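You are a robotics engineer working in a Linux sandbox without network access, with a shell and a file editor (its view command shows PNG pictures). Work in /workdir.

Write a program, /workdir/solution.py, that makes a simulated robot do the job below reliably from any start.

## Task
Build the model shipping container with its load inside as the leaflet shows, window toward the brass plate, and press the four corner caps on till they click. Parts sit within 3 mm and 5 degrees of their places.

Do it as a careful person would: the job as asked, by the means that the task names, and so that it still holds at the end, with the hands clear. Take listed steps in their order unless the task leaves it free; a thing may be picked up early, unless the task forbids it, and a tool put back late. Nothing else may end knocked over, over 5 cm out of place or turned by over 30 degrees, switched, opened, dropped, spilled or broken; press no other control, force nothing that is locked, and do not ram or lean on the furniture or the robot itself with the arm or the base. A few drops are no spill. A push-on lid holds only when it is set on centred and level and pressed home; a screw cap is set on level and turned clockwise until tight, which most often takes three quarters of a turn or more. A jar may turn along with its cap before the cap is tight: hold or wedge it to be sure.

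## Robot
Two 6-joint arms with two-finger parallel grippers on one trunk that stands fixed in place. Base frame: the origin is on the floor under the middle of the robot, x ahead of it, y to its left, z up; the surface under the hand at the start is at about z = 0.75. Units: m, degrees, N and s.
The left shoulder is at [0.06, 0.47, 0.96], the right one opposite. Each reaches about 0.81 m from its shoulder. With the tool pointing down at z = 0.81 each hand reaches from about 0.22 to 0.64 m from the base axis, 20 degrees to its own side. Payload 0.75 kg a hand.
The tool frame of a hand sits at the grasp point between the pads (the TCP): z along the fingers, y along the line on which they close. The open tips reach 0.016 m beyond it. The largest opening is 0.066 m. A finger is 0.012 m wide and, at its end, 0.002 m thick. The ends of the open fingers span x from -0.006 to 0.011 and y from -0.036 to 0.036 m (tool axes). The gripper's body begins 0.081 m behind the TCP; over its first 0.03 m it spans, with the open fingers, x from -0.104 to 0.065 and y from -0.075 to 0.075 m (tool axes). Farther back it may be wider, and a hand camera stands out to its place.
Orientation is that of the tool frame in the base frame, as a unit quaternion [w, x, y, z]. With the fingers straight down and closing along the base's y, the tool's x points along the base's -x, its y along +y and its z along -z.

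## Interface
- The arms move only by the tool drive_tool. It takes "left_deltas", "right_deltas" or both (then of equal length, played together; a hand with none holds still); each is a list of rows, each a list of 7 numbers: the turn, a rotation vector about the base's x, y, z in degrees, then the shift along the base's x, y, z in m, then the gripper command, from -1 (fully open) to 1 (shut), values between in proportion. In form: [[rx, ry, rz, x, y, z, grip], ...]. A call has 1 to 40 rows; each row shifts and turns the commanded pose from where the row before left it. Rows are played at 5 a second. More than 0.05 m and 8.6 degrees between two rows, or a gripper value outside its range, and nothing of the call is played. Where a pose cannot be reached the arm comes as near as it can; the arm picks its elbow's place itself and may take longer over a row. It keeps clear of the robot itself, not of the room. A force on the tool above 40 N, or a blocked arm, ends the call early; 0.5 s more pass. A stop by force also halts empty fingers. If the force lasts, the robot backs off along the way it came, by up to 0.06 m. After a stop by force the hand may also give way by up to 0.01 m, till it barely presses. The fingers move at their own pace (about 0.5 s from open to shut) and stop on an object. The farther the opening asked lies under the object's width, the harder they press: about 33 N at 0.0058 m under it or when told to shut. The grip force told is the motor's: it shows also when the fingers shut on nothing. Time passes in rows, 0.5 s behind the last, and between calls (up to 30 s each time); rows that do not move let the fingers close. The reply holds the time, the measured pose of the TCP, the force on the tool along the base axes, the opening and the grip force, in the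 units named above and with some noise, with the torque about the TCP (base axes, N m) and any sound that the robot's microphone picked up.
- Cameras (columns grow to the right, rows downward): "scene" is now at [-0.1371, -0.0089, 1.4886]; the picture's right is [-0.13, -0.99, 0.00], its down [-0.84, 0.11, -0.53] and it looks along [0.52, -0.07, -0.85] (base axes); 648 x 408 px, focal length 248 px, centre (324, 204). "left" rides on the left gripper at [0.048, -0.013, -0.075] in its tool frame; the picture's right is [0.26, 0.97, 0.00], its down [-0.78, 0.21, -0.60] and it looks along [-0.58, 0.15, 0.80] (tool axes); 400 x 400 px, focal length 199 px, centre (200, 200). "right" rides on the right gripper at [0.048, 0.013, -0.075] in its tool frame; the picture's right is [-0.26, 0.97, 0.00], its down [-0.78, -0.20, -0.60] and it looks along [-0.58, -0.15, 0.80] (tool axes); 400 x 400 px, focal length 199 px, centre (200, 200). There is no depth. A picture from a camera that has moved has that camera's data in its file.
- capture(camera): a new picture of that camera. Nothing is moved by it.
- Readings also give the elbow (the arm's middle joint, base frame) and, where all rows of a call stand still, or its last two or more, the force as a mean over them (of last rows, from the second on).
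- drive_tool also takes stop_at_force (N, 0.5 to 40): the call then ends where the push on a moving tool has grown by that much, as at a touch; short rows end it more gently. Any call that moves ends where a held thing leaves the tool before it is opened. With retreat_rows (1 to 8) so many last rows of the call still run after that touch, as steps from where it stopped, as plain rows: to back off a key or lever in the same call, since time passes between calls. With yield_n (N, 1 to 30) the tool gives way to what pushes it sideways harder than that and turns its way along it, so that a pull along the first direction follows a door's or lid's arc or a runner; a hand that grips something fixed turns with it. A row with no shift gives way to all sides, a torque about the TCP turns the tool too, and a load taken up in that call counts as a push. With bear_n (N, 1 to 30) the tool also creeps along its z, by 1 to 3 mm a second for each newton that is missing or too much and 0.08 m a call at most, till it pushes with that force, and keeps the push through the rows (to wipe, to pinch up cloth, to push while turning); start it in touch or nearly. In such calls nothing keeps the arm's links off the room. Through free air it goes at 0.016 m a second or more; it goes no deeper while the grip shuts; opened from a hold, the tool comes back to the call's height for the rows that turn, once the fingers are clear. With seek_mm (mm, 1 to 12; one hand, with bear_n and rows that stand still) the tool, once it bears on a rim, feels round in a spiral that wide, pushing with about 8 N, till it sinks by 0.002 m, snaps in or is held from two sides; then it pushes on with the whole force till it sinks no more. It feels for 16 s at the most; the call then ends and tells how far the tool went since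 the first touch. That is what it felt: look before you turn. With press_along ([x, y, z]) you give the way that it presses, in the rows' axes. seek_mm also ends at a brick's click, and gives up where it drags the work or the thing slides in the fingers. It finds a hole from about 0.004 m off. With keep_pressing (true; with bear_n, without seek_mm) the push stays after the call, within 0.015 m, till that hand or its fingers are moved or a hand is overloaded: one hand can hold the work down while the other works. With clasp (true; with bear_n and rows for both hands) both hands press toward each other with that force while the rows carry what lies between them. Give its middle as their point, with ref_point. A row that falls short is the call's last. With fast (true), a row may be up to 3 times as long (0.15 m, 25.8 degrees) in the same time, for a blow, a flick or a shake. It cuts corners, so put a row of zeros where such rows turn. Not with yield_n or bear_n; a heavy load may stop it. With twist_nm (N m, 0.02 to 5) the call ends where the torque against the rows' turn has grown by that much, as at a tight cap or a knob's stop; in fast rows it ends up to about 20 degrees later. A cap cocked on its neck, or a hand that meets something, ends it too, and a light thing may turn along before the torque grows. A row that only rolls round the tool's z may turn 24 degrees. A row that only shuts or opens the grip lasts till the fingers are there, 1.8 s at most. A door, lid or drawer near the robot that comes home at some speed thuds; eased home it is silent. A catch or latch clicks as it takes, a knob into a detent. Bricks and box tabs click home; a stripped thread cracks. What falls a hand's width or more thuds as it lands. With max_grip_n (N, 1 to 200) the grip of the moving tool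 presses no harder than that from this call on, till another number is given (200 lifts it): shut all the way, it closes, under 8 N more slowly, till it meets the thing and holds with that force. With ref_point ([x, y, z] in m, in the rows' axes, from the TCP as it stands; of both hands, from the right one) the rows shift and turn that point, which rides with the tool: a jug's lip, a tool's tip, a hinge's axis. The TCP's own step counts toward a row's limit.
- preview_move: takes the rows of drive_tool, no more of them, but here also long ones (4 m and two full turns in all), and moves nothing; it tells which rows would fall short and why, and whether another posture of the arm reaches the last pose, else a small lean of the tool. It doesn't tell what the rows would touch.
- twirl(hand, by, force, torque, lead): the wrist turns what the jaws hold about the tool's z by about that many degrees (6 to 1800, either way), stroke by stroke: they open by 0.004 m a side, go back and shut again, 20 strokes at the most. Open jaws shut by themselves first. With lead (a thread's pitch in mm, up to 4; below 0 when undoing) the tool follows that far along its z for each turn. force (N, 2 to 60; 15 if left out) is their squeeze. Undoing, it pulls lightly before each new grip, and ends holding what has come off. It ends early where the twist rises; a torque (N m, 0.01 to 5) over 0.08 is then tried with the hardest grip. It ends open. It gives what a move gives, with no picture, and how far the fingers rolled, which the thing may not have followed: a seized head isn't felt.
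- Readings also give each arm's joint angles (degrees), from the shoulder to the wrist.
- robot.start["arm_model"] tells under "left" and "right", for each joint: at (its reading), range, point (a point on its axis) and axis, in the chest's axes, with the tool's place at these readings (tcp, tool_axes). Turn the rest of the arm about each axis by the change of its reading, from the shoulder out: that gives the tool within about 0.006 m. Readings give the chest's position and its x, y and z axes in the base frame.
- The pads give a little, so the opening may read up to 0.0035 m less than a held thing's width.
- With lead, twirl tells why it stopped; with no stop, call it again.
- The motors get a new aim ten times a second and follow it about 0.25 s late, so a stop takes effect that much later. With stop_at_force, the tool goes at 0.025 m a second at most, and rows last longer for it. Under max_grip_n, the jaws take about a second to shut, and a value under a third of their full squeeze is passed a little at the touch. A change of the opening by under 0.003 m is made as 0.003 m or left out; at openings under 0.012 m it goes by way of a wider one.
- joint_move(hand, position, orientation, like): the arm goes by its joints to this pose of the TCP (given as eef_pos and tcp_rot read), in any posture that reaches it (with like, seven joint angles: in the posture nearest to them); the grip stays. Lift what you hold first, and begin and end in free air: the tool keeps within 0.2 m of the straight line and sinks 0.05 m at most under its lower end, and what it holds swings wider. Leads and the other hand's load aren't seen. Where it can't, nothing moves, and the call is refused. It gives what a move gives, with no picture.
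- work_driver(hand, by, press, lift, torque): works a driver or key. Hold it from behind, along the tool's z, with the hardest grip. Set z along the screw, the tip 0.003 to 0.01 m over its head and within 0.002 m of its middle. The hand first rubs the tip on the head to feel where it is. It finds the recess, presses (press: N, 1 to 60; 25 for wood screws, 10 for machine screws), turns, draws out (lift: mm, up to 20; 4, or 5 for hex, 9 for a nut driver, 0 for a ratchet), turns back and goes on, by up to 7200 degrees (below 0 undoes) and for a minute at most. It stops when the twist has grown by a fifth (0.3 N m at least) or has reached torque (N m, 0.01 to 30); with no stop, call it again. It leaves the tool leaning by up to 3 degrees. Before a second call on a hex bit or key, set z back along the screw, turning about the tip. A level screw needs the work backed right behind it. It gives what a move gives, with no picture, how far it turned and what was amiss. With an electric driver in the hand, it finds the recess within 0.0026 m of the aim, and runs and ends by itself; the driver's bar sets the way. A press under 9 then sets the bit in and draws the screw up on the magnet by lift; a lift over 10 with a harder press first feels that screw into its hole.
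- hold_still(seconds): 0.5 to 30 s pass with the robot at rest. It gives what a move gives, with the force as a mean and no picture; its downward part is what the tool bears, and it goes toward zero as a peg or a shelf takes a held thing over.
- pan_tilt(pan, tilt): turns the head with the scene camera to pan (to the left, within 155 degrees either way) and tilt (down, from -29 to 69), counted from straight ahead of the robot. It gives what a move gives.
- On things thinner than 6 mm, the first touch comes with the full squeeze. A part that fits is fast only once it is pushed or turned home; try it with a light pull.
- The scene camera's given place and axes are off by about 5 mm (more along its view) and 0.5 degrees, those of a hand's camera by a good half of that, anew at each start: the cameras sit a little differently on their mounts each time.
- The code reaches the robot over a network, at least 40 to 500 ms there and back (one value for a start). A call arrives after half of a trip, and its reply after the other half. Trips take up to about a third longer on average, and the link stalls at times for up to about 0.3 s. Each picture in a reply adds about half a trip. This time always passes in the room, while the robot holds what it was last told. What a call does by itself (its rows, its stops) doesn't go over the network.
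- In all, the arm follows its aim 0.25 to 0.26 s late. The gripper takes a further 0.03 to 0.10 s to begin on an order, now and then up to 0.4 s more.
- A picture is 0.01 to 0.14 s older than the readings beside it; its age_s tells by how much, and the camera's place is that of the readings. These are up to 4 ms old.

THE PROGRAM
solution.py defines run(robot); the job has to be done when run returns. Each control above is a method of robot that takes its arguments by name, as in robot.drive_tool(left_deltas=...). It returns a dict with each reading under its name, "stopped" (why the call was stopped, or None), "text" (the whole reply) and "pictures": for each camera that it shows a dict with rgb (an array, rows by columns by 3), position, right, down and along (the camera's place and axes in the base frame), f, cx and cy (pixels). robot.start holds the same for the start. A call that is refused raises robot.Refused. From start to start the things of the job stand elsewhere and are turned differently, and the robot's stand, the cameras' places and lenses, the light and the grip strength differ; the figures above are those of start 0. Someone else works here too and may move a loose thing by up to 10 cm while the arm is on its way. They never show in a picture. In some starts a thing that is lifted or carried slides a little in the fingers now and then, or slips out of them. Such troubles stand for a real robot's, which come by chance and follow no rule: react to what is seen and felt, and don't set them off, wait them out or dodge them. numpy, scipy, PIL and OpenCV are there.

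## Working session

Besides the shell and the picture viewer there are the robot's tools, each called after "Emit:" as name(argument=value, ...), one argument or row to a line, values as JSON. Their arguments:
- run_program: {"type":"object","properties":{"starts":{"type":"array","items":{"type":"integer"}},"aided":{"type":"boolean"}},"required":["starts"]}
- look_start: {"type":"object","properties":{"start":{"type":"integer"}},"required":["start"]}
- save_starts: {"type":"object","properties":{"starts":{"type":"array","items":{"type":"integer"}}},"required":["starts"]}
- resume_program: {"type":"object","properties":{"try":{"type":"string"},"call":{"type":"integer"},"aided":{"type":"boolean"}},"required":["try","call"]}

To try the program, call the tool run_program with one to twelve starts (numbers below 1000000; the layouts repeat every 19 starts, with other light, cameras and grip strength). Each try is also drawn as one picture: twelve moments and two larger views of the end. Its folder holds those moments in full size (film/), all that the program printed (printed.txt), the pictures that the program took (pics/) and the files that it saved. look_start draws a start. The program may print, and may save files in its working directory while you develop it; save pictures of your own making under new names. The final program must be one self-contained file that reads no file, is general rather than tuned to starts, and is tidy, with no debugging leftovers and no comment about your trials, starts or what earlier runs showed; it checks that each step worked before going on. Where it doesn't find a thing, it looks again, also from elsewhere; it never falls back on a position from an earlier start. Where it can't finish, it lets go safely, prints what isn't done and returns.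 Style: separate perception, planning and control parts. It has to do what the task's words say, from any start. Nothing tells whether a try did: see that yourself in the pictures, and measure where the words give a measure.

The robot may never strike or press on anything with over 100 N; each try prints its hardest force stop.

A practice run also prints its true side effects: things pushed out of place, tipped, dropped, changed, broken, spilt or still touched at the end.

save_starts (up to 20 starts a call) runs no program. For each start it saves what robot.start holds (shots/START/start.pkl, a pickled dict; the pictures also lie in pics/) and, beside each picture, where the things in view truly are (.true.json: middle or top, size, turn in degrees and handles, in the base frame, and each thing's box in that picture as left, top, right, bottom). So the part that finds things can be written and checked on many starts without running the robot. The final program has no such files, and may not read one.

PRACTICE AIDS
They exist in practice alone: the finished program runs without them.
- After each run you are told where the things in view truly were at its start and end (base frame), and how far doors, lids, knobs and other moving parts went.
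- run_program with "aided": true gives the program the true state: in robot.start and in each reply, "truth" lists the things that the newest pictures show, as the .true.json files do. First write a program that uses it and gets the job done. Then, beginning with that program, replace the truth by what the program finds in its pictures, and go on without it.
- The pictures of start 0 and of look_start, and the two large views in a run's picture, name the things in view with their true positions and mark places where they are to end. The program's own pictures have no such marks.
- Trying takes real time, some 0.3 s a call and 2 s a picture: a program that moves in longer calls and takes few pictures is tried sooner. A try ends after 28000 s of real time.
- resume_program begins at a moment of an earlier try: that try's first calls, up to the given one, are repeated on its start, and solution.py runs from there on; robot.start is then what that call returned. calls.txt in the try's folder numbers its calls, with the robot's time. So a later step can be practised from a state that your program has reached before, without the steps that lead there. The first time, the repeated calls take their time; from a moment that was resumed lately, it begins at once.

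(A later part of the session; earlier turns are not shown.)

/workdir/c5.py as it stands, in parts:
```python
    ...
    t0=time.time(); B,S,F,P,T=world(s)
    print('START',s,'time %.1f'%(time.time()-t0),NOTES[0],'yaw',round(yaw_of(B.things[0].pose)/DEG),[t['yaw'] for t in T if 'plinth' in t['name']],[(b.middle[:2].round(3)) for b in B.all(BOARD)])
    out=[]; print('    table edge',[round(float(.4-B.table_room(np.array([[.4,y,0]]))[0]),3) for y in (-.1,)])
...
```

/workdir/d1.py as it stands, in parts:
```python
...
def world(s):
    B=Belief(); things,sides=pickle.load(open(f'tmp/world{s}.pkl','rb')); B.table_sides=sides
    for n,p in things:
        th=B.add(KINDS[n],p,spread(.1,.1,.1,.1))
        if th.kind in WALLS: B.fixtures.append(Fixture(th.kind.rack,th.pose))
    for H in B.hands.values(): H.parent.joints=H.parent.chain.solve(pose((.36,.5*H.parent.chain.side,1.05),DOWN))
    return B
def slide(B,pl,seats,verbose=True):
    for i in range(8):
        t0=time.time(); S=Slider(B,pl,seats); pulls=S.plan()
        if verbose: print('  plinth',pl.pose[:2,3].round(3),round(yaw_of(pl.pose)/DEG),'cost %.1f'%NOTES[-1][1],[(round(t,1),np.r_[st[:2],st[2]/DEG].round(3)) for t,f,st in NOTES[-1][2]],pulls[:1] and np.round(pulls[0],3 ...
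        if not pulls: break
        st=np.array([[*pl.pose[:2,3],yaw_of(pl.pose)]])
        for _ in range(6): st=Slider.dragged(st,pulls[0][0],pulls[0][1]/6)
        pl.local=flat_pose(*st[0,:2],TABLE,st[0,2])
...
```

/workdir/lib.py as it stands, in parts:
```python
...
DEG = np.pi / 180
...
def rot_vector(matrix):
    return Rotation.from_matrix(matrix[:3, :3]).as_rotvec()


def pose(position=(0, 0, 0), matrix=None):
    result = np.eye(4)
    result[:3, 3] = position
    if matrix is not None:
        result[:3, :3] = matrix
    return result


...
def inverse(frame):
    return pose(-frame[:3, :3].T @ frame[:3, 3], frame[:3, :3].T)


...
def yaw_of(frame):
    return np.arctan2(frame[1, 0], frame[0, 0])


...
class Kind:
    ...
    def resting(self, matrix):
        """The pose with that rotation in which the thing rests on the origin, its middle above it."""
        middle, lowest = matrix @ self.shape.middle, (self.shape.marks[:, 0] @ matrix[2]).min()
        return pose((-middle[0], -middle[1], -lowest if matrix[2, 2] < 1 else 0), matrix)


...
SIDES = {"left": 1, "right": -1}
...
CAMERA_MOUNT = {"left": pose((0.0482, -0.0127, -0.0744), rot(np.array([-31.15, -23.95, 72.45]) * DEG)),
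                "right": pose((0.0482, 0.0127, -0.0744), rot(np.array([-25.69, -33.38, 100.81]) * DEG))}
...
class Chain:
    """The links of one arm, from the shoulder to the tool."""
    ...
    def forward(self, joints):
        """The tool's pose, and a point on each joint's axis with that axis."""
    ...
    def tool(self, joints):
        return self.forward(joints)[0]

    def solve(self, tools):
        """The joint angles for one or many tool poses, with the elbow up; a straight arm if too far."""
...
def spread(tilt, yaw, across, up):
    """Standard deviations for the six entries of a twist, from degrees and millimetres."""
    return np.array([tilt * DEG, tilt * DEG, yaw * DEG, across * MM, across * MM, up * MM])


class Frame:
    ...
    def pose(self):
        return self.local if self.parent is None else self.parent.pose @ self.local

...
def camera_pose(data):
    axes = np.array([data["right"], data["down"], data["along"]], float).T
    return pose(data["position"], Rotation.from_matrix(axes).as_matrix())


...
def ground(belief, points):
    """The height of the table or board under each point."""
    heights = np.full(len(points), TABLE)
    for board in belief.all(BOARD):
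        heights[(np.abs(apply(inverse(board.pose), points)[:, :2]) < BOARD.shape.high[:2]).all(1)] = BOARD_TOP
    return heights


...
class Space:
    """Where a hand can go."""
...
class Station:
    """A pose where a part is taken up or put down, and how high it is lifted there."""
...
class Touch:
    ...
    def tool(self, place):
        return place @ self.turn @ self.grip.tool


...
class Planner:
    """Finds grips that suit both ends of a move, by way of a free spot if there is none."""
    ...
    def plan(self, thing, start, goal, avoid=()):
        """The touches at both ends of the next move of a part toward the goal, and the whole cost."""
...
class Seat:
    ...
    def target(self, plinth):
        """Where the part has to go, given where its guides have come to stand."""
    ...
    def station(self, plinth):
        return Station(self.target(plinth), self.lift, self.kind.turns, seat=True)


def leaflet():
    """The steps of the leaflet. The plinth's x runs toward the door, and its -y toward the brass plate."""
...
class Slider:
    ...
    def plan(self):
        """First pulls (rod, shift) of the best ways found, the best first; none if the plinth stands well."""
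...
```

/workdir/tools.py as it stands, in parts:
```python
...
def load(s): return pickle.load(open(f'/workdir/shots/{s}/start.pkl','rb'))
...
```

```bash
cd /workdir && cat > d2.py <<'EOF'
from d1 import *
def lean(t): return np.arctan2(-t.grip.tool[0,2],-t.grip.tool[2,2])/DEG
def start_of(th):
    k=th.kind
    return Station(th.pose,(24*MM if k in WALLS else 10*MM)+14*MM,k.turns)
for s in map(int,sys.argv[1:]):
    B=world(s); pl=B.all(PLINTH)[0]; steps=leaflet(); seats=sum(steps,[]); 
    slide(B,pl,seats,False); P=Planner(Space(B)); out=[]; T0=time.time()
    print('START',s,pl.pose[:2,3].round(3),round(yaw_of(pl.pose)/DEG))
    for step in steps:
        todo=list(step)
        while todo:
            seat=todo[0]; opts=[]
            for th in B.all(seat.kind):
                if th.parent is None:
                    try: opts.append((P.plan(th,start_of(th),seat.station(pl)),th))
                    except Trouble as e: pass
            todo.pop(0)
            if not opts:
                out.append('NONE '+seat.kind.name); 
                loose=[t for t in B.all(seat.kind) if t.parent is None]
                if loose: B.put(loose[0],pl,seat.target(pl),spread(1,1,1,1)); seat.part=loose[0]
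                continue
            (take,leave,cost),th=min(opts,key=lambda o:o[0][2]); txt='%s %.1f'%(seat.kind.name[:5],cost)
            for i in range(5):
                txt+=' %s%.0f%s'%(take.hand.name[0],lean(take),'' if leave.station.seat else '>')
                if leave.station.seat: break
                pp=leave.station.place
                B.put(th,None,th.kind.resting(rot(Z*yaw_of(pp))@(np.eye(3) if pp[2,2]>.7 else rot(Y*np.pi/2)))*1+pose(np.r_[pp[:2,3],ground(B,pp[None,:3,3])[0]])-np.eye(4),spread(1,1,1,1))
                take,leave,cost=P.plan(th,start_of(th),seat.station(pl))
            B.put(th,pl,seat.target(pl),spread(1,1,1,1)); seat.part=th; out.append(txt)
    print('   ',' | '.join(out),'  time %.1f'%(time.time()-T0))
EOF
python d2.py 0 1 2 3 4 5 6 7 8 9 10 11
```

```text
START 0 [ 0.35 -0.04] -82
    palle 0.7 l-0 | palle 0.7 r-0 | palle 2.0 l-28 | bin 0.0 l-0 | marbl 0.1 r-0 | drum 0.0 r-0 | bin 0.1 r-7 | post 0.0 l-0 | post 0.1 l-0 | post 0.1 r-0 | post 0.0 r-0 | short 0.2 l-0 | long  0.4 r-7 | windo 0.2 r-0 | door 0.2 r-0 | roof 0.4 l-14 | cap 0.6 l-0 | cap 2.4 r-21 | cap 0.6 r-0 | cap 0.7 r-0   time 15.3
START 1 [ 0.39 -0.05] -10
    palle 0.9 l-7 | palle 1.0 r-0 | palle 3.9 l35 | bin 0.0 r-0 | marbl 0.0 r-0 | drum 0.0 r-7 | bin 0.2 l-7 | post 0.0 r-0 | post 0.0 l-0 | post 0.3 r-14 | post 2.6 l42 | short 0.2 l-7 | long  1.0 r-21 | windo 0.3 r-0 | door 0.8 r-21 | roof 1.2 l-28 | cap 0.6 r-0 | cap 0.6 r-0 | cap 1.2 r-7 | cap 3.4 l-35   time 15.0
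START 2 [ 0.38 -0.02] 6
    palle 0.7 l-0 | palle 0.7 r-0 | palle 2.5 l28 | bin 0.1 l-0 | marbl 0.1 r-0 | drum 0.2 r-14 | bin 0.1 r-0 | post 0.0 r-0 | post 0.0 l-0 | post 0.9 r-28 | post 1.2 l28 | short 0.2 l-7 | long  1.2 r-28 | windo 0.2 r-7 | door 2.2 r35 | roof 0.9 l-21 | cap 0.6 r-0 | cap 0.6 r-0 | cap 1.9 r-14 | cap 1.8 l-14   time 14.1
START 3 [ 0.3  -0.13] -84
    palle 0.7 r-0 | palle 2.1 l-21 | palle 4.3 l-42 | bin 0.1 r-0 | marbl 0.1 r-0 | drum 0.0 r-0 | bin 0.2 l-7 | post 0.1 r7 | post 0.1 r-7 | post 4.8 l-0> r-21 | post 4.7 l-0> r-21 | short 0.3 l-0 | long  0.3 r-0 | windo 0.2 r-0 | door 0.2 r-0 | roof 1.0 l-28 | cap 0.6 l-0 | cap 0.6 r-0 | cap 0.8 r7 | NONE cap   time 64.6
START 4 [ 0.34 -0.02] -94
    palle 0.7 l-0 | palle 0.7 r-0 | palle 2.4 l-14 | bin 0.1 l-0 | marbl 0.0 r-0 | drum 2.7 r40 | bin 0.3 r-14 | post 0.0 l-0 | post 0.1 l-0 | post 0.0 r-0 | post 0.1 r-0 | short 0.2 l-0 | long  0.3 r-7 | windo 0.2 r-0 | door 0.2 r-0 | roof 0.4 l-7 | cap 0.6 l-0 | cap 2.9 r-28 | cap 0.6 r-0 | cap 0.6 r-0   time 17.4
START 5 [ 0.34 -0.09] -25
    palle 0.7 r-0 | palle 1.9 r-21 | palle 4.6 l-42 | bin 0.0 r-0 | marbl 0.1 r-0 | drum 2.9 r40 | bin 0.1 r-7 | post 0.2 r-0 | post 0.0 r-0 | post 4.6 l-0> r-21 | post 5.2 l-0> r-28 | short 0.3 l-7 | long  0.4 r7 | windo 0.4 r7 | door 0.2 r-0 | roof 1.1 l-28 | cap 0.6 r-0 | cap 0.6 l-0 | cap 0.6 r-0 | NONE cap   time 77.1
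START 6 [ 0.34 -0.06] -22
    palle 0.7 l-0 | palle 0.7 r-0 | palle 2.8 l28 | bin 0.0 r-0 | marbl 0.0 r-0 | drum 0.0 r-0 | bin 0.1 l-0 | post 0.3 r-7 | post 0.1 l7 | post 0.0 r-0 | post 2.1 l42 | short 1.0 l-0 | long  0.5 r-0 | windo 0.4 r7 | door 0.2 r-0 | roof 0.7 l-21 | cap 0.6 r-0 | cap 0.6 l-0 | cap 0.7 r-0 | NONE cap   time 12.9
START 7 [ 0.39 -0.06] -11
    palle 0.7 r-0 | palle 2.0 l-21 | palle 4.1 l35 | bin 0.2 r-0 | marbl 0.0 r-0 | drum 2.6 r-50 | bin 0.7 l14 | post 0.0 r-0 | post 0.0 l-0 | post 0.3 r-14 | post 2.9 l42 | short 0.2 l-7 | long  0.9 r-14 | windo 0.3 r-0 | door 0.7 r-21 | roof 1.2 l-28 | cap 0.6 r-0 | cap 0.6 l-0 | cap 1.0 r-0 | cap 11.5 r90> r-45   time 70.0
START 8 [ 0.39 -0.05] -4
    palle 0.7 r-0 | palle 1.9 l-21 | palle 4.4 l35 | bin 0.0 r-0 | marbl 0.0 r-0 | drum 2.6 r-50 | bin 0.2 l-7 | post 0.0 r-0 | post 0.0 r-0 | NONE post | post 2.4 l42 | short 0.2 l-7 | long  0.6 r-14 | windo 0.3 r-0 | door 0.9 r-21 | roof 1.3 l-28 | cap 0.6 r-0 | cap 0.6 l-0 | cap 1.0 r-7 | cap 11.0 r90> r-45   time 74.1
START 9 [ 0.32 -0.13] -88
    palle 1.2 l-7 | palle 1.7 r21 | palle 5.5 l-42 | bin 0.0 r-0 | marbl 0.1 r-0 | drum 0.0 r-0 | bin 0.1 r-0 | post 0.0 r-0 | post 0.1 r-7 | post 5.1 l-28> r-7 | post 5.6 l-35> r-14 | short 0.4 l-7 | long  0.3 r-0 | windo 0.3 r-0 | door 0.2 r-0 | roof 1.3 l-28 | cap 0.6 r-0 | cap 1.0 r-0 | cap 1.6 r-0 | cap 6.4 r-42   time 19.1
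START 10 [0.33 0.02] -89
    palle 0.7 l-0 | palle 0.8 r-0 | palle 1.9 l14 | bin 0.0 l-0 | marbl 0.1 r-7 | drum 0.0 r-0 | bin 0.6 r-21 | post 0.0 l-0 | post 0.1 l-0 | post 0.0 r-0 | post 0.1 r-0 | short 0.2 l-0 | long  1.2 r-21 | windo 0.2 r-7 | door 0.2 r-0 | roof 0.1 l-7 | cap 0.7 l-0 | cap 3.7 r-35 | cap 0.7 r-0 | cap 1.2 r-0   time 15.0
START 11 [ 0.38 -0.03] 3
    palle 0.7 r-0 | palle 1.2 l-7 | palle 2.7 l28 | bin 0.0 r-0 | marbl 0.0 r-0 | drum 0.2 r-7 | bin 0.1 l-7 | post 0.0 r-0 | post 0.0 l-0 | post 0.7 r-21 | post 1.4 l28 | short 0.2 l-7 | long  0.9 r-21 | windo 0.3 r-0 | door 1.6 r35 | roof 0.9 l-21 | cap 0.6 r-0 | cap 0.6 r-0 | cap 1.7 r-14 | cap 2.0 l-21   time 12.8
```

```bash
cd /workdir && for r in 003 004 007 008; do echo "== $r"; sed -n '/^def run/,$p' runs/${r}_start13/solution.py | cut -c1-220; done; wc -l runs/00[3-8]_start13/printed.txt
```

```text
== 003
def run(robot):
    b=Bot(robot)
    print(os.getcwd(), os.cpu_count())
    print(robot.start.get('truth'))
    r=b.go('right',[0.3,-0.5,1.05],DOWN)
    print(r['text']); print(r.keys())
    r=b.go('left',[0.3,0.45,1.05],DOWN)
    r=b.cap('scene'); print(r['text']); print(r.keys())
    for y in (0.05,-0.05,-0.15):
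      for x,z in ((0.55,0.95),(0.62,0.92),(0.66,0.98)):
        b.go('left',[x,y,z],Ry(-25)@DOWN)
        b.cap('left')
    b.dump()
== 004
def run(robot):
    b=Bot(robot)
    h='right'
    b.jgo('left',[0.3,0.45,1.05],DOWN)
    p=np.array([0.45,-0.12,0.93]); R=tool(40,20,180-40)
    b.jgo(h,p,R); b.cap(h)
    for i in range(3): b.go(h,p)
    b.cap(h)
    for ax in range(3):
        for d in [1]*8+[-1]*16+[1]*8:
            p=p.copy(); p[ax]+=d*0.001
            b.go(h,p,quiet=True)
            if round(p[ax]*1000)%4==0: b.cap(h)
    b.dump()
== 007
def run(robot):
    np.set_printoptions(suppress=True,linewidth=200,precision=1)
    b=Bot(robot); rng=np.random.default_rng(1)
    jm(b,'left',[.3,.35,1.0],DOWN)
    h='right'
    W=np.array([.25,1.0,.6,.35,.35,.35])
    for p,R in ((np.array([.38,-.1,.92]),tool(50,0,0)),(np.array([.42,0,.9]),tool(50,20,90))):
        jm(b,h,p,R); q0=ik(h,p,R)
        err=lambda: (b.pose(h)[0]-p)*1000
        b.note(('mark','dither'),{})
        for k in range(5):
            b.go(h,p+rng.normal(0,.01,3)+[0,0,.01],quiet=True)
            b.play(h,[fk(h,q0+a*W) for a in (1.8,-1.8,1.6,-1.4,1.2,-1,.8,-.6,.4,-.2,0)],quiet=True); print('dither',err())
        b.note(('mark','cycle'),{})
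        for d in ([0,0],[0,0],[0,0],[1,0],[2,0],[1,0],[0,0],[0,1],[0,2],[0,1],[0,0]):
            d=np.r_[d,0]/1000
            b.play(h,[(p+d+[0,0,z],R) for z in (.02,.03,.025,.02,.015,.01,.005,0)],quiet=True); print('cycle',d*1000,err())
        b.note(('mark','single'),{})
        if p[0]<.4:
          for j in (0,1,2,4):
            out=[]
            for a in (1,1.5,2,2.5,3,2,1,.5,0,-.5,-1,0):
                dq=np.zeros(6); dq[j]=a*W[j]*1.5
                b.play(h,[fk(h,q0+dq)],quiet=True); out.append(ik(h,*b.pose(h))-q0)
            print('joint',j,np.array([1,1.5,2,2.5,3,2,1,.5,0,-.5,-1,0])*W[j]*1.5); print(np.array2string(np.array(out).T,precision=2))
    b.note(('mark','end'),{})
    jm(b,h,[.3,-.17,.90],tool(90,60,0))
    for roll in (0,45,90,135,180,-90):
        jm(b,'left',[.33,.02,.91],tool(-90,0,roll)); r=b.cap(h); r['tag']='side'
    jm(b,h,[.3,-.35,1.0],DOWN)
    h='left'
    rod=np.array([.4935,-.0575,.80])+Rz(-92.8)@[-.113,-.043,0]; R=tool(-92.8,5,0)
    b.grip[h]=0; jm(b,h,*true(h,rod+[0,0,.12],R)); b.go(h,*true(h,rod+[0,0,.01],R),step=.015); b.cap(h)
    b.grip[h]=1; b.go(h,b.cmd[h][0],hold=2); b.cap(h)
    for k in range(1,7):
        b.go(h,*true(h,rod+np.array([-.02,-.008,0])*k+[0,0,.008],R),step=.008)
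    b.cap(h)
    b.grip[h]=0; b.go(h,b.cmd[h][0],hold=2); b.go(h,b.cmd[h][0]+[0,0,.13])
    b.dump()
== 008
def run(robot):
    np.set_printoptions(suppress=True,linewidth=200,precision=1)
    b=Bot(robot); rng=np.random.default_rng(1)
    jm(b,'left',[.3,.35,1.0],DOWN)
    h='right'
    for p0,R in ((np.array([.38,-.1,.92]),tool(50,0,0)),(np.array([.42,0,.9]),tool(50,20,90))):
        jm(b,h,p0,R)
        lo=np.array([-.25,.4,.25,-.25,-.3,-.25]); hi=np.array([.15,2.0,.95,.25,.3,.25])
        for k in range(4):
            p=p0+rng.normal(0,.015,3); qt=ik(h,p,R)
            b.go(h,p+[0,0,.02],R,quiet=True); out=[]
            for it in range(7):
                q=ik(h,*b.pose(h)); d=qt-q
                s=np.clip(d/np.array([.04,.1,.1,.15,.15,.2]),-1,1)*(abs(d)>np.array([.03,.06,.06,.12,.12,.15]))
                c=qt-(lo+hi)/2+s*(hi-lo)/2
                b.play(h,[fk(h,(c+ik(h,*b.cmd[h]))/2),fk(h,c)],quiet=True)
                q2=ik(h,*b.pose(h)); e=q2-c
                lo=np.where(s==1,lo+.4*(e-lo),lo); hi=np.where(s==-1,hi+.4*(e-hi),hi)
                out.append((b.pose(h)[0]-p)*1000)
            print(*out)
        print(np.array2string(np.array([lo,hi]),precision=2))
    b.note(('mark','end'),{})
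    jm(b,h,[.3,-.17,.90],tool(90,60,0))
    for roll in (0,45,90,135,180,-90):
        jm(b,'left',[.33,.02,.91],tool(-90,0,roll)); r=b.cap(h); r['tag']='side'
    jm(b,h,[.3,-.35,1.0],DOWN)
    h='left'
    rod=np.array([.4935,-.0575,.80])+Rz(-92.8)@[-.113,-.043,0]; R=tool(-92.8,5,0)
    b.grip[h]=0; jm(b,h,*true(h,rod+[0,0,.12],R)); b.go(h,*true(h,rod+[0,0,.02],R),step=.015); b.cap(h)
    b.grip[h]=1; b.go(h,b.cmd[h][0],hold=2); b.cap(h)
    for k in range(1,7):
        b.go(h,*true(h,rod+np.array([-.02,-.008,0])*k+[0,0,.018],R),step=.008)
    b.cap(h)
    b.grip[h]=0; b.go(h,b.cmd[h][0],hold=2); b.go(h,b.cmd[h][0]+[0,0,.13])
    b.dump()
   37 runs/003_start13/printed.txt
    5 runs/004_start13/printed.txt
    7 runs/005_start13/printed.txt
   31 runs/006_start13/printed.txt
   60 runs/007_start13/printed.txt
   22 runs/008_start13/printed.txt
  162 total
```

```bash
cd /workdir && cut -c1-200 runs/007_start13/printed.txt | head -56; cut -c1-220 runs/008_start13/printed.txt; head -22 runs/003_start13/printed.txt | cut -c1-250; head -5 runs/009_start0/calls.txt | cut -c1-250
```

```text
dither [ -1.8  -2.1 -12.3]
dither [ -1.6  -3.7 -12.8]
dither [ -1.8  -2.3 -15.3]
dither [ -2.4  -0.4 -13.3]
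dither [ -2.6  -1.9 -13.7]
cycle [0. 0. 0.] [-1.1 -0.2 -4.8]
cycle [0. 0. 0.] [-0.8 -1.1 -5. ]
cycle [0. 0. 0.] [-0.4 -0.3 -3.2]
cycle [1. 0. 0.] [ 0.  -0.8 -4.6]
cycle [2. 0. 0.] [ 1.3  0.6 -3.9]
cycle [1. 0. 0.] [-0.3 -1.4 -6.7]
cycle [0. 0. 0.] [-0.1 -1.1 -6.1]
cycle [0. 1. 0.] [ 0.2 -0.5 -5. ]
cycle [0. 2. 0.] [ 1.   0.6 -4.3]
cycle [0. 1. 0.] [ 0.1 -0.7 -6.5]
cycle [0. 0. 0.] [-0.7 -1.3 -7.9]
joint 0 [ 0.4  0.6  0.8  0.9  1.1  0.8  0.4  0.2  0.  -0.2 -0.4  0. ]
[[ 0.12  0.26  0.49  0.65  0.68  0.77  0.34  0.24  0.06 -0.17 -0.37 -0.34]
 [ 0.94  0.92  0.88  0.9   0.9   0.85  0.82  0.93  0.94  0.94  0.92  0.88]
 [ 0.22  0.31  0.4   0.39  0.38  0.47  0.56  0.34  0.34  0.34  0.39  0.44]
 [ 0.    0.05 -0.1   0.06  0.06 -0.1   0.   -0.06 -0.06  0.05  0.05 -0.01]
 [-0.03  0.   -0.1  -0.05 -0.05 -0.14 -0.25  0.01  0.   -0.04 -0.08  0.06]
 [-0.04 -0.16 -0.05 -0.04 -0.   -0.13 -0.23 -0.31 -0.24 -0.23 -0.28 -0.13]]
joint 1 [ 1.5  2.2  3.   3.8  4.5  3.   1.5  0.8  0.  -0.8 -1.5  0. ]
[[-0.31 -0.27 -0.24 -0.22 -0.19 -0.15 -0.17 -0.22 -0.13 -0.18 -0.17 -0.07]
 [ 1.95  2.6   3.19  4.14  4.97  4.87  3.7   2.91  2.13  0.97  0.47  0.45]
 [ 0.33  0.29  0.5   0.39  0.23  0.37  0.4   0.23  0.4   0.48  0.27  0.35]
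 [-0.06  0.13  0.15  0.06  0.08  0.02  0.02  0.11 -0.06  0.    0.07  0.03]
 [ 0.13 -0.07 -0.24 -0.17  0.04  0.14  0.17  0.19  0.13 -0.32 -0.02 -0.18]
 [-0.09 -0.11 -0.33 -0.19 -0.06  0.   -0.02 -0.05  0.09  0.12 -0.25  0.02]]
joint 2 [ 0.9  1.3  1.8  2.2  2.7  1.8  0.9  0.4  0.  -0.4 -0.9  0. ]
[[-0.02 -0.05 -0.02 -0.03 -0.03 -0.   -0.    0.03 -0.02  0.   -0.01 -0.04]
 [ 0.43  0.41  0.42  0.42  0.5   0.43  0.48  0.43  0.43  0.51  0.47  0.49]
 [ 1.19  1.69  2.02  2.37  3.08  2.69  1.72  1.42  1.08  0.56  0.13  0.11]
 [-0.11  0.08  0.06  0.09  0.07 -0.07 -0.04 -0.08 -0.01 -0.04 -0.02 -0.02]
 [-0.18 -0.25 -0.08 -0.06 -0.34 -0.2  -0.04 -0.07 -0.13 -0.05 -0.09 -0.08]
 [ 0.1   0.03  0.06 -0.01 -0.    0.07  0.06  0.15  0.08  0.11  0.09  0.07]]
joint 4 [ 0.5  0.8  1.   1.3  1.6  1.   0.5  0.3  0.  -0.3 -0.5  0. ]
[[-0.01 -0.04 -0.   -0.03 -0.03 -0.04 -0.03 -0.04 -0.06 -0.06 -0.01 -0.01]
 [ 0.47  0.53  0.6   0.56  0.45  0.51  0.53  0.54  0.59  0.59  0.68  0.61]
 [ 0.4   0.32  0.49  0.57  0.73  0.63  0.63  0.61  0.52  0.53  0.39  0.52]
 [-0.05 -0.01  0.03  0.08  0.17  0.11  0.09  0.09  0.17  0.17 -0.09 -0.14]
 [ 0.41  0.54  0.66  0.72  0.88  1.07  0.44  0.45 -0.17 -0.19 -0.16 -0.31]
 [ 0.1   0.06  0.09  0.05  0.03  0.03  0.05  0.04 -0.   -0.    0.11  0.12]]
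Traceback (most recent call last):
  File "solution.py", line 96, in run
    b.play(h,[fk(h,q0+a*W) for a in (1.8,-1.8,1.6,-1.4,1.2,-1,.8,-.6,.4,-.2,0)],quiet=True); print('dither',err())
    ~~~~~~^^^^^^^^^^^^^^^^^^^^^^^^^^^^^^^^^^^^^^^^^^^^^^^^^^^^^^^^^^^^^^^^^^^^^^^^^^^^^^^^^
  File "solution.py", line 46, in play
    r=s.r.drive_tool(**{h+'_deltas':rows[i:i+40]},**k)
[0.4 1.5 1. ] [-0.5  0.4 -1.4] [-0.1 -0.1 -0.4] [ 0.6 -0.5  0.3] [0.2 0.4 1.5] [-0.4 -0.4 -0.9] [0.2 0.3 1.7]
[2.  2.4 1.3] [0.9 0.7 0.8] [ 0.5 -0.4  0.1] [-0.3 -0.4 -0.1] [0.5 0.5 0.8] [ 0.4  0.8 -0.3] [-0.9 -0.8  0.6]
[ 0.4 -0.   0.3] [ 0.4 -0.  -0.6] [ 0.1 -0.2 -0.8] [-0.6 -0.2 -0.1] [-0.1  0.2  1. ] [-0.2 -0.3 -0.7] [-0.7 -0.8 -0.8]
[-0.7 -0.4 -0.7] [ 0.7 -1.5 -2.1] [ 0.6 -0.1  1.3] [ 0.4  0.4 -0.4] [-0.   0.6 -0.3] [-0.1  0.6 -0.1] [0.5 1.3 0.2]
[[-0.24  0.29  0.02 -0.29 -0.17 -0.21]
 [ 0.16  2.02  0.76  0.21  0.11  0.25]]
[ 0.3  0.8 -0.4] [ 1.   0.7 -0.1] [-0.1 -1.  -1. ] [1.1 0.9 3.7] [0.1 1.6 2.3] [-0.3 -1.2 -1.4] [-1.1  0.9 -0.3]
[ 0.   0.8 -0. ] [ 0.   0.  -1.3] [0.1 0.2 2. ] [-0.8  0.1  0.2] [-1.5 -1.  -0.5] [-0.2  0.1  0.5] [0.9 1.3 0.8]
[ 0.  -0.3 -0.7] [ 0.  -0.5 -1.3] [-0.5 -1.  -1.3] [0.6 0.6 1.4] [ 0.1 -0.5 -1.7] [-0.9 -1.3 -0.9] [1.  1.  1.8]
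[-0.4 -0.8 -1.9] [-1.  -0.3 -2.4] [0.9 0.7 0.2] [-0.8 -1.  -0.5] [-1.1 -0.6 -0.3] [0.9 1.2 0.1] [-0.3  0.6  0.1]
[[-0.27  0.42  0.15 -0.14 -0.12 -0.17]
 [ 0.17  2.18  0.97  0.31  0.18  0.23]]
go left [0.5 0.1 0.8] err [-1.4  1.9 -4.1] [0.8 0.5 0.2] None [0.6, -0.9, 1.6] 0.0331 []
go left [0.5 0.1 0.8] err [-1.   2.  -4.8] [0.6 0.5 0.2] None [0.0, 0.4, 5.6] 0.0058 []
go left [0.4 0.  0.8] err [17.7 10.5 -3. ] [-0.5 -0.7  1.3] None [13.6, -8.6, 5.4] 0.006 []
go left [0.4 0.  0.8] err [28.6 19.4 -2.9] [-0.3 -0.9  2.9] None [15.0, -6.1, 5.2] 0.0058 []
go left [0.4 0.  0.8] err [39.1 27.6 -3.1] [ 0.1 -0.9  4.3] None [15.5, -2.4, 7.3] 0.006 []
go left [0.4 0.  0.8] err [44.  32.6 -3.5] [ 0.5 -0.8  5.7] None [13.8, 1.2, 8.2] 0.006 []
go left [0.4 0.  0.8] err [47.9 33.9 -3.6] [ 0.8 -0.8  6. ] None [13.3, 2.4, 7.4] 0.0062 []
go left [0.3 0.  0.8] err [46.5 31.4 -4. ] [ 0.7 -0.7  5.8] None [12.0, 4.1, 8.6] 0.0067 []
go left [0.3 0.  0.8] err [19.6 13.7 -5.2] [ 0.8 -0.5  1.9] None [6.0, 0.1, 1.7] 0.0336 []
go left [0.3 0.  0.9] err [ -3.7   2.3 -27.1] [ 2.2  1.2 -0.3] None [0.1, 0.1, -1.0] 0.0326 []
/workdir/runs/003_start13 2
[{'name': 'model plinth', 'centre': [0.492, -0.058, 0.811], 'size': [0.27, 0.132, 0.122], 'yaw': -93.0, 'tilt': 0, 'foot_top_z': [0.75, 0.872]}, {'name': 'model pallet', 'centre': [0.33, 0.322, 0.768], 'size': [0.05, 0.05, 0.016], 'yaw': -113.0, 'til
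go right [ 0.3  -0.5   1.05] err [-0.4  0.8  5.7] [ 1.1  0.  -0.1] None [-1.0, -0.1, 1.3] None
clock: 2.6
left_eef_pos: [0.2703, 0.1014, 1.0636]
left_tcp_rot: [-0.004, 0.002, 1.0, 0.006]
left_contact_force: [-0.3, 0.4, -0.3]
left_moment: [-0.06, -0.06, 0.04]
left_gripper_width: 0.066
left_finger_force: 0.1
left_joint angles: [60.2, 13.7, 0.0, 71.4, 0.2, 95.9, 60.0]
left_elbow: [0.124, 0.3581, 1.2371]
right_eef_pos: [0.2996, -0.4992, 1.0557]
right_tcp_rot: [0.0, 0.001, 1.0, 0.01]
right_contact_force: [-1.0, -0.1, 1.3]
right_moment: [-0.02, 0.13, 0.0]
right_gripper_width: 0.066
right_finger_force: 0.1
right_joint angles: [-7.8, -22.2, 0.0, 113.1, 1.0, 89.3, -7.7]
right_elbow: [0.0031, -0.462, 1.2601]
right joints allow a turn about the tool's z of: [180.0, -160.0]
chest position: [-0.0001, -0.0001, 0.9599]
1 1.4 s joint_move
2 3.0 s joint_move
3 3.1 s capture
4 4.0 s drive_tool
5 4.1 s capture
```

```bash
cd /workdir && cat > d3.py <<'EOF'
from off import *
np.set_printoptions(precision=3)
def tool(r,h): return pose(r[h+'_eef_pos'],Rotation.from_quat(np.roll(r[h+'_tcp_rot'],-1)).as_matrix())
L=pickle.load(open('runs/007_start13/log.pkl','rb')) if os.path.exists('runs/007_start13/log.pkl') else pickle.load(open('runs/004_start13/log.pkl','rb'))
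R=[r for t,r in L if t[0]=='go']
h='left'; C=Chain(1)
for r in R[20:34]:
    print(r['clock'],r[h+'_eef_pos'],r[h+'_tcp_rot'],np.delete(r[h+'_joint angles'],2),C.solve(tool(r,h))/DEG)
A=np.array([C.solve(tool(r,h))/DEG for r in R[20:]]); J=np.array([np.delete(r[h+'_joint angles'],2) for r in R[20:]]); P=np.array([r[h+'_eef_pos'] for r in R[20:]])*1000
print(np.diff(A,axis=0).std(0)/1.41,np.diff(J,axis=0).std(0)/1.41,np.diff(P,axis=0).std(0)/1.41)
h='right'; C=Chain(-1)
for r in R[20:44]:
    print(r['clock'],r[h+'_eef_pos'],np.delete(r[h+'_joint angles'],2),C.solve(tool(r,h))/DEG)
EOF
python d3.py
```

```text
27.1 [0.2984, 0.4486, 1.0535] [-0.006, -0.003, 1.0, -0.006] [  4.5 -22.2 113.6   0.8  89.3   4.7] [  4.51  -22.311 113.619   0.741  89.321   4.841]
27.8 [0.2982, 0.4484, 1.0536] [-0.006, -0.003, 1.0, -0.006] [  4.5 -22.2 113.6   0.8  89.3   4.7] [  4.561 -22.346 113.628   0.742  89.347   4.892]
28.6 [0.2982, 0.4484, 1.0536] [-0.006, -0.003, 1.0, -0.006] [  4.5 -22.3 113.6   0.8  89.3   4.7] [  4.561 -22.346 113.628   0.742  89.347   4.892]
29.4 [0.2982, 0.4484, 1.0537] [-0.006, -0.003, 1.0, -0.006] [  4.5 -22.3 113.6   0.8  89.3   4.7] [  4.561 -22.347 113.61    0.742  89.366   4.893]
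30.2 [0.2982, 0.4484, 1.0537] [-0.006, -0.003, 1.0, -0.006] [  4.5 -22.3 113.6   0.8  89.3   4.7] [  4.561 -22.347 113.61    0.742  89.366   4.893]
31.0 [0.2982, 0.4484, 1.0537] [-0.006, -0.003, 1.0, -0.006] [  4.5 -22.3 113.6   0.8  89.3   4.7] [  4.561 -22.347 113.61    0.742  89.366   4.893]
31.7 [0.2982, 0.4484, 1.0537] [-0.006, -0.003, 1.0, -0.006] [  4.5 -22.3 113.6   0.8  89.3   4.7] [  4.561 -22.347 113.61    0.742  89.366   4.893]
32.6 [0.2982, 0.4484, 1.0537] [-0.006, -0.003, 1.0, -0.006] [  4.5 -22.3 113.6   0.8  89.3   4.7] [  4.561 -22.347 113.61    0.742  89.366   4.893]
33.4 [0.2981, 0.4484, 1.0537] [-0.005, -0.003, 1.0, -0.006] [  4.5 -22.3 113.6   0.8  89.3   4.7] [  4.571 -22.442 113.686   0.733  89.271   4.902]
34.1 [0.2981, 0.4484, 1.0537] [-0.005, -0.003, 1.0, -0.006] [  4.5 -22.3 113.6   0.8  89.3   4.7] [  4.571 -22.442 113.686   0.733  89.271   4.902]
34.9 [0.2981, 0.4484, 1.0537] [-0.005, -0.003, 1.0, -0.006] [  4.5 -22.3 113.6   0.8  89.3   4.7] [  4.571 -22.442 113.686   0.733  89.271   4.902]
35.8 [0.2981, 0.4484, 1.0538] [-0.005, -0.003, 1.0, -0.006] [  4.5 -22.3 113.6   0.8  89.3   4.7] [  4.571 -22.443 113.667   0.733  89.29    4.902]
36.5 [0.2981, 0.4484, 1.0538] [-0.005, -0.003, 1.0, -0.006] [  4.5 -22.3 113.6   0.8  89.3   4.7] [  4.571 -22.443 113.667   0.733  89.29    4.902]
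37.3 [0.2981, 0.4484, 1.0538] [-0.005, -0.003, 1.0, -0.006] [  4.5 -22.3 113.6   0.8  89.3   4.7] [  4.571 -22.443 113.667   0.733  89.29    4.902]
[0.009 0.012 0.01  0.009 0.014 0.012] [0.008 0.013 0.    0.    0.    0.   ] [0.023 0.019 0.023]
27.1 [0.4496, -0.1212, 0.9258] [ 42.5  23.6  85.1  -2.2  52.5 143.8] [ 42.509  23.481  85.206  -2.211  52.62  143.847]
27.8 [0.4489, -0.1217, 0.9249] [ 42.5  23.6  85.3  -2.2  52.5 143.8] [ 42.514  23.446  85.415  -2.189  52.569 143.756]
28.6 [0.4477, -0.1222, 0.9231] [ 42.6  23.6  85.6  -2.2  52.4 143.9] [ 42.578  23.399  85.828  -2.249  52.324 144.023]
29.4 [0.4467, -0.1226, 0.9211] [ 42.6  23.5  86.   -2.2  52.2 143.9] [ 42.665  23.474  86.06   -2.397  52.263 144.098]
30.2 [0.4459, -0.1231, 0.9201] [ 42.7  23.5  86.2  -2.3  52.1 144. ] [ 42.635  23.426  86.314  -2.239  52.162 143.997]
31.0 [0.4447, -0.1235, 0.9191] [ 42.7  23.5  86.5  -2.3  52.  144.1] [ 42.748  23.346  86.623  -2.424  52.058 144.206]
31.7 [0.4442, -0.1232, 0.9192] [ 42.8  23.4  86.6  -2.3  52.  144.2] [ 42.818  23.31   86.661  -2.451  52.059 144.289]
32.6 [0.4425, -0.1226, 0.9194] [ 43.   23.2  86.8  -2.4  51.9 144.4] [ 43.025  23.139  86.898  -2.554  51.991 144.639]
33.4 [0.4418, -0.1232, 0.9193] [ 43.   23.1  87.1  -2.4  51.8 144.4] [ 43.024  22.984  87.167  -2.538  51.888 144.545]
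34.1 [0.4417, -0.1232, 0.9194] [ 43.   23.   87.1  -2.4  51.8 144.4] [ 43.032  22.964  87.179  -2.541  51.896 144.554]
34.9 [0.4417, -0.1232, 0.9195] [ 43.   23.   87.1  -2.4  51.8 144.4] [ 42.985  22.893  87.296  -2.391  51.726 144.438]
35.8 [0.4418, -0.1231, 0.9197] [ 43.   23.   87.1  -2.4  51.8 144.4] [ 42.986  22.905  87.236  -2.39   51.774 144.436]
36.5 [0.4419, -0.1231, 0.9207] [ 43.   23.   87.   -2.4  51.9 144.4] [ 42.977  22.853  87.118  -2.381  51.945 144.416]
37.3 [0.4431, -0.1222, 0.9224] [ 43.   23.   86.7  -2.4  52.  144.3] [ 42.951  22.89   86.764  -2.349  52.029 144.204]
38.1 [0.4439, -0.1227, 0.923] [ 42.9  23.   86.6  -2.4  52.  144.2] [ 42.888  22.84   86.749  -2.475  51.987 144.203]
38.9 [0.4445, -0.1228, 0.9233] [ 42.8  23.   86.5  -2.4  52.  144.1] [ 42.827  22.888  86.61   -2.448  52.075 144.125]
39.7 [0.4457, -0.122, 0.9252] [ 42.8  23.   86.2  -2.4  52.1 144. ] [ 42.809  22.901  86.259  -2.47   52.177 144.199]
40.5 [0.4465, -0.1214, 0.9267] [ 42.8  23.   85.9  -2.4  52.2 144. ] [ 42.799  22.928  85.938  -2.466  52.357 144.178]
41.3 [0.4466, -0.1213, 0.9269] [ 42.8  23.   85.9  -2.4  52.2 144. ] [ 42.802  22.881  85.999  -2.478  52.23  144.189]
42.0 [0.4476, -0.1203, 0.929] [ 42.8  23.   85.5  -2.4  52.4 144. ] [ 42.806  22.942  85.508  -2.462  52.532 144.098]
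42.9 [0.4486, -0.1194, 0.9288] [ 42.8  23.3  85.2  -2.4  52.5 144.1] [ 42.804  23.202  85.129  -2.458  52.65  144.088]
43.9 [0.4486, -0.1193, 0.9289] [ 42.8  23.3  85.1  -2.4  52.5 144.1] [ 42.824  23.212  85.093  -2.498  52.683 144.291]
44.6 [0.4478, -0.1188, 0.9291] [ 42.9  23.3  85.   -2.4  52.6 144.2] [ 42.938  23.154  85.145  -2.545  52.693 144.427]
45.4 [0.4473, -0.1167, 0.9285] [ 43.1  23.5  84.9  -2.4  52.6 144.5] [ 43.123  23.384  84.895  -2.478  52.713 144.58 ]
```

```bash
cd /workdir && cat > d4.py <<'EOF'
from off import *
np.set_printoptions(precision=2)
def tool(r,h): return pose(r[h+'_eef_pos'],Rotation.from_quat(np.roll(r[h+'_tcp_rot'],-1)).as_matrix())
for s in range(6):
  L=pickle.load(open(f'runs/009_start{s}/log.pkl','rb'))
  for h,sd in SIDES.items():
    C=Chain(sd); d1=[];d2=[];d3=[]
    for t,r in L:
        if t[0]=='cap' and t[1]==h:
            st=r['state']; q=np.delete(st[h+'_joint angles'],2)*DEG; F=C.tool(q); T=tool(st,h); K=camera_pose(r['pictures'][h])@inverse(CAMERA_MOUNT[h])
            d1.append(np.r_[(T-F)[:3,3]*1000,rot_vector(T@inverse(F))/DEG]); d2.append(np.r_[(K-F)[:3,3]*1000,rot_vector(K@inverse(F))/DEG])
    print(s,h,np.mean(d1,0),np.std(d1,0),'cam',np.mean(d2,0),np.std(d2,0))
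print([ (k,v) for k,v in r['pictures'][h].items() if k!='rgb'])
EOF
python d4.py
```

```text
0 left [-0.21  0.17  0.44  0.01 -0.01  0.03] [0.2  0.22 0.28 0.06 0.08 0.06] cam [-1.06 -0.29  0.53 -0.01  0.02  0.03] [0.34 0.21 0.32 0.06 0.06 0.04]
0 right [-0.36 -0.08  0.33  0.01  0.   -0.02] [0.35 0.31 0.41 0.08 0.08 0.03] cam [-0.78  0.15  0.27  0.02  0.05 -0.04] [0.25 0.3  0.35 0.03 0.06 0.06]
1 left [-0.22  0.1   0.55 -0.06 -0.04  0.03] [0.21 0.26 0.4  0.05 0.05 0.06] cam [-0.42 -0.93  0.48 -0.01  0.02  0.05] [0.19 0.38 0.34 0.06 0.04 0.06]
1 right [-0.29 -0.34  0.24 -0.    0.01 -0.04] [0.21 0.23 0.21 0.04 0.04 0.06] cam [-0.7  -0.33  0.07  0.05  0.06 -0.01] [0.23 0.23 0.21 0.04 0.06 0.07]
2 left [-0.32  0.17  0.31  0.01 -0.    0.04] [0.21 0.21 0.27 0.07 0.04 0.05] cam [-0.    0.84  0.47  0.05 -0.1  -0.03] [0.25 0.22 0.32 0.04 0.05 0.03]
2 right [-0.09 -0.38  0.4   0.   -0.03 -0.07] [0.3  0.23 0.28 0.05 0.09 0.07] cam [ 0.32 -0.17  0.42  0.07 -0.13 -0.14] [0.25 0.33 0.33 0.04 0.05 0.04]
3 left [-0.23  0.13  0.32 -0.02 -0.04  0.04] [0.21 0.19 0.21 0.06 0.07 0.05] cam [-0.19  1.1   0.39 -0.03 -0.16  0.09] [0.34 0.23 0.31 0.07 0.05 0.04]
3 right [-0.27 -0.14  0.37  0.   -0.03 -0.05] [0.29 0.3  0.42 0.08 0.07 0.07] cam [ 0.24 -0.01  0.16  0.01 -0.11  0.03] [0.31 0.41 0.41 0.07 0.06 0.09]
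4 left [-0.27  0.28  0.47 -0.01 -0.02  0.07] [0.19 0.33 0.26 0.07 0.09 0.05] cam [ 0.24  1.23  0.35 -0.02  0.01  0.06] [0.24 0.6  0.23 0.06 0.06 0.06]
4 right [-0.35 -0.12  0.63  0.    0.01 -0.05] [0.25 0.3  0.36 0.07 0.04 0.05] cam [ 0.04 -0.17  0.41  0.05  0.01 -0.04] [0.3  0.31 0.4  0.05 0.05 0.08]
5 left [-0.26  0.15  0.28 -0.03 -0.03  0.06] [0.19 0.2  0.26 0.06 0.04 0.04] cam [-0.41  0.62  0.45 -0.11  0.03  0.01] [0.28 0.32 0.25 0.05 0.06 0.07]
5 right [-0.28 -0.32  0.49 -0.03  0.   -0.04] [0.26 0.24 0.21 0.05 0.03 0.04] cam [-0.26 -0.14  0.44 -0.04  0.07 -0.07] [0.42 0.32 0.4  0.09 0.07 0.07]
[('position', array([ 0.4 , -0.48,  1.04])), ('right', array([-0.9 ,  0.39,  0.17])), ('down', array([0.42, 0.73, 0.54])), ('along', array([ 0.09,  0.56, -0.83])), ('f', 199.0), ('cx', 200.0), ('cy', 200.0), ('age_s', 0.084)]
```

```bash
cd /workdir && cat > d5.py <<'EOF'
from off import *
np.set_printoptions(precision=2)
def tool(r,h): return pose(r[h+'_eef_pos'],Rotation.from_quat(np.roll(r[h+'_tcp_rot'],-1)).as_matrix())
def est(r,h):
    C=Chain(SIDES[h]); q=np.delete(r[h+'_joint angles'],2)*DEG; F,P,A=C.forward(q); T=tool(r,h)
    J=np.c_[A,np.cross(A,F[:3,3]-P)].T; e=np.r_[rot_vector(T@inverse(F)),(T-F)[:3,3]]
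    w=np.r_[[1,1,1],[17]*3]
    return q+np.linalg.lstsq(np.vstack([J*w[:,None],np.eye(6)]),np.r_[e*w,np.zeros(6)],rcond=None)[0]
if __name__=='__main__':
  L=pickle.load(open('runs/008_start13/log.pkl','rb')); h='right'; C=Chain(-1); prev=None
  for t,r in L[:70]:
    if t[0]=='go' and t[1]==h:
        q=est(r,h)/DEG; c=C.solve(pose(t[2],t[3]))/DEG
        if prev is not None: print(' '.join('%5.2f:%5.2f |'%(a,b) for a,b in zip(q-prev,q-c)))
        prev=q
EOF
python d5.py
```

```text
 0.02:-0.34 |  1.83: 0.41 | -6.98: 0.83 |  0.02: 0.02 |  5.57:-0.33 |  0.08: 0.05 |
 0.41:-0.18 |  0.46: 0.52 |  1.36:-0.15 | -0.02: 0.01 | -2.93: 0.39 | -0.15:-0.10 |
 0.01: 0.23 |  0.05: 1.87 |  0.38: 0.11 | -0.04:-0.03 | -0.09:-0.01 |  0.16: 0.06 |
-0.05: 0.22 | -0.13: 2.04 |  0.03: 0.54 | -0.06:-0.09 |  0.02: 0.02 | -0.07:-0.01 |
-0.12: 0.12 | -0.08: 1.17 |  0.00: 0.54 |  0.07:-0.02 | -0.03:-0.02 | -0.12:-0.13 |
 0.08:-0.22 | -0.02: 0.41 | -0.20: 0.73 |  0.05: 0.03 |  0.14: 0.12 |  0.09:-0.04 |
 0.04: 0.03 |  0.05: 0.50 |  0.38: 0.31 | -0.13:-0.11 | -0.21:-0.09 |  0.04:-0.00 |
-0.01: 0.24 |  0.05: 1.26 | -0.60: 0.54 |  0.02:-0.09 |  0.50: 0.11 | -0.01:-0.01 |
 2.23:-0.04 | -1.42: 2.62 |  1.76:-1.12 | -0.01:-0.10 |  1.47: 0.36 |  1.99:-0.33 |
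 0.08:-0.18 | -1.39: 2.39 |  2.72:-0.67 | -0.04:-0.14 | -3.49: 0.51 |  0.38:-0.20 |
-0.03: 0.23 | -0.43: 2.11 |  0.81:-0.21 |  0.03:-0.36 | -0.44: 0.15 | -0.07:-0.02 |
-0.09:-0.07 | -0.04: 0.34 |  0.20: 0.74 |  0.12:-0.02 |  0.06:-0.30 | -0.16:-0.18 |
 0.07:-0.22 |  0.06: 0.32 | -0.05: 0.86 |  0.01:-0.01 |  0.20:-0.25 |  0.08:-0.09 |
 0.03: 0.02 |  0.19: 0.58 | -0.49: 0.44 | -0.09:-0.10 |  0.28: 0.27 |  0.02:-0.07 |
-0.04:-0.02 |  0.01: 2.27 |  0.19:-0.33 |  0.18: 0.09 | -0.31: 0.22 | -0.04:-0.11 |
 0.00:-0.01 | -0.43: 1.91 |  0.54: 0.13 |  0.00: 0.09 | -0.07:-0.12 |  0.00:-0.11 |
-1.38: 0.00 |  0.53: 0.35 | -3.02: 0.82 |  0.08: 0.19 |  3.47:-0.20 | -1.35:-0.05 |
 0.00: 0.01 |  0.60: 0.43 |  1.43:-0.29 | -0.29: 0.15 | -2.89: 0.46 |  0.03:-0.02 |
-0.00: 0.01 |  0.03: 1.88 |  0.13:-0.23 | -0.00:-0.14 | -0.18: 0.35 |  0.00:-0.02 |
 0.00: 0.01 | -0.14: 2.05 |  0.27: 0.15 |  0.03:-0.11 | -0.24:-0.18 | -0.00:-0.02 |
 0.00: 0.02 | -0.00: 0.64 | -0.13: 0.71 |  0.15: 0.03 |  0.30:-0.18 | -0.01:-0.03 |
-0.02:-0.00 | -0.01: 1.17 | -0.20: 0.47 |  0.02: 0.05 |  0.09: 0.22 | -0.01:-0.05 |
 0.01: 0.01 |  0.01: 0.56 |  0.31: 0.09 | -0.10:-0.04 | -0.29:-0.07 |  0.02:-0.03 |
 0.01: 0.01 | -0.00: 1.18 |  0.03: 0.88 |  0.00:-0.04 |  0.17:-0.19 |  0.00:-0.03 |
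-1.82:-0.08 |  0.02: 0.58 | -2.56: 1.09 |  0.05: 0.05 |  3.63:-0.32 | -1.59: 0.11 |
 0.12:-0.17 |  0.07: 0.20 |  1.85: 0.24 | -0.07:-0.06 | -3.30: 0.02 | -0.11: 0.01 |
-0.21: 0.05 |  0.28: 0.40 | -0.20: 0.97 | -0.00:-0.06 |  0.19:-0.31 | -0.08:-0.07 |
 0.08:-0.28 |  0.01: 1.85 | -0.68: 0.41 |  0.10: 0.03 |  0.62: 0.22 | -0.10:-0.17 |
 0.04:-0.28 | -0.01: 1.98 |  0.35:-0.10 |  0.04: 0.08 | -0.52: 0.16 |  0.01:-0.16 |
 0.05:-0.24 | -0.03: 2.10 |  0.03:-0.04 | -0.00: 0.07 | -0.00:-0.00 |  0.03:-0.13 |
 0.02:-0.02 | -0.02: 1.83 |  0.00: 0.27 | -0.02: 0.06 |  0.02: 0.01 | -0.17:-0.30 |
-0.01:-0.03 | -0.01: 1.23 | -0.03: 0.23 |  0.02: 0.08 | -0.22:-0.20 |  0.35:-0.19 |
 3.93:-0.15 |  9.01: 0.34 | -6.31: 0.86 | -1.14: 0.16 | -20.69: 0.53 | 94.19:-0.34 |
 0.89:-0.07 | -0.59: 2.32 |  0.91:-0.31 | -0.32: 0.17 |  0.20: 0.20 |  0.89:-0.39 |
 0.13:-0.19 | -0.80: 2.38 |  1.58:-0.42 | -0.34: 0.09 | -2.73: 0.85 |  0.81: 0.07 |
-0.14: 0.07 | -0.24: 2.29 |  0.48:-0.20 |  0.26: 0.14 | -0.71: 0.35 | -0.71:-0.14 |
 0.04:-0.27 | -0.15: 2.19 |  0.37: 0.11 | -0.19:-0.04 |  0.14:-0.32 |  0.22:-0.28 |
 0.02:-0.08 | -0.07: 1.21 | -0.70: 0.43 |  0.00:-0.04 |  0.35: 0.38 |  0.02:-0.16 |
-0.03:-0.11 | -0.00: 0.45 |  0.31:-0.19 |  0.54: 0.30 | -0.44: 0.34 |  0.00:-0.16 |
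 0.05:-0.25 |  0.16: 0.47 |  0.28: 0.04 | -0.64: 0.10 |  0.30:-0.14 |  0.17: 0.01 |
 0.04:-0.02 |  0.01: 1.97 | -0.18: 0.54 |  0.52: 0.12 | -0.12: 0.43 |  0.03: 0.04 |
-1.59:-0.01 |  2.30: 0.33 | -7.01: 1.03 |  0.19:-0.15 |  5.78:-0.21 | -1.92: 0.09 |
-0.05:-0.11 |  0.86: 0.64 |  0.70:-0.40 |  0.48: 0.22 | -2.63: 0.62 | -0.22:-0.20 |
 0.00:-0.29 | -0.05: 2.34 |  0.35:-0.22 | -0.18: 0.35 | -0.27: 0.46 | -0.03:-0.23 |
 0.01:-0.30 | -0.33: 2.06 |  0.02: 0.26 | -0.02: 0.42 |  0.03: 0.12 |  0.13:-0.24 |
 0.09:-0.19 |  0.04: 0.38 |  0.26: 0.52 | -0.11: 0.35 | -0.18:-0.06 | -0.06:-0.17 |
-0.02: 0.16 |  0.12: 0.42 | -0.19: 0.77 |  0.03: 0.23 |  0.62: 0.21 | -0.01:-0.18 |
 0.02: 0.19 | -0.00: 0.47 | -0.08: 0.76 | -0.19: 0.04 | -0.39: 0.50 |  0.49: 0.30 |
-0.01: 0.18 |  0.07: 0.45 | -0.09: 0.72 | -0.01: 0.02 | -0.40:-0.20 | -0.03: 0.42 |
 1.56: 0.08 | -2.67: 2.25 |  3.64:-0.37 | -0.50:-0.02 |  1.29:-0.06 |  1.44:-0.01 |
-0.08: 0.15 | -1.12: 2.21 |  2.45:-0.12 | -0.11: 0.08 | -3.05: 0.40 | -0.01:-0.08 |
 0.01:-0.05 | -0.08: 1.27 |  0.29: 0.67 | -0.07: 0.00 | -0.35:-0.20 |  0.02:-0.06 |
 0.01:-0.04 |  0.02: 0.44 | -0.09: 1.07 |  0.01:-0.15 |  0.34:-0.13 |  0.09: 0.04 |
-0.02: 0.16 |  0.06: 1.34 | -0.57: 0.61 |  0.09:-0.19 |  0.21: 0.34 | -0.00: 0.24 |
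 0.00:-0.06 | -0.03: 1.31 |  0.66: 0.17 | -0.11:-0.08 | -0.58: 0.04 |  0.13: 0.18 |
 0.01:-0.05 | -0.02: 1.29 | -0.23: 0.94 |  0.10:-0.22 |  0.71: 0.19 | -0.25: 0.14 |
 0.00:-0.05 |  0.01: 1.30 | -0.37: 0.64 | -0.08:-0.07 | -0.38: 0.36 |  0.19: 0.10 |
 0.81: 0.00 |  4.27: 0.31 | -12.57: 1.04 | -0.05:-0.02 |  9.86:-0.12 |  0.50:-0.03 |
 0.00:-0.05 |  0.41: 0.46 |  1.84: 0.26 | -0.11:-0.02 | -3.23: 0.31 |  0.25: 0.13 |
 0.01: 0.17 |  0.01: 1.36 |  0.09: 1.16 |  0.22:-0.04 | -0.13:-0.03 | -0.03: 0.30 |
-0.01: 0.13 |  0.03: 1.39 | -0.44: 0.87 | -0.28:-0.06 | -0.03:-0.25 | -0.01: 0.30 |
-0.00:-0.05 | -0.07: 1.98 |  0.11: 0.12 |  0.14:-0.15 |  0.60: 0.27 |  0.13: 0.25 |
 0.02:-0.03 | -0.01: 1.31 | -0.01: 0.52 |  0.09: 0.17 | -0.04: 0.67 | -0.34: 0.15 |
-0.02:-0.04 |  0.02: 1.33 |  0.08: 0.94 | -0.14: 0.03 | -0.90:-0.13 |  0.09:-0.02 |
 0.03:-0.01 | -0.02: 1.30 | -0.04: 0.90 |  0.10: 0.12 |  0.41:-0.11 |  0.05: 0.03 |
-26.58: 0.10 | -30.89: 1.28 | 78.88:-0.25 | 95.08:-0.63 | -10.80: 0.17 | -234.41: 0.30 |
```

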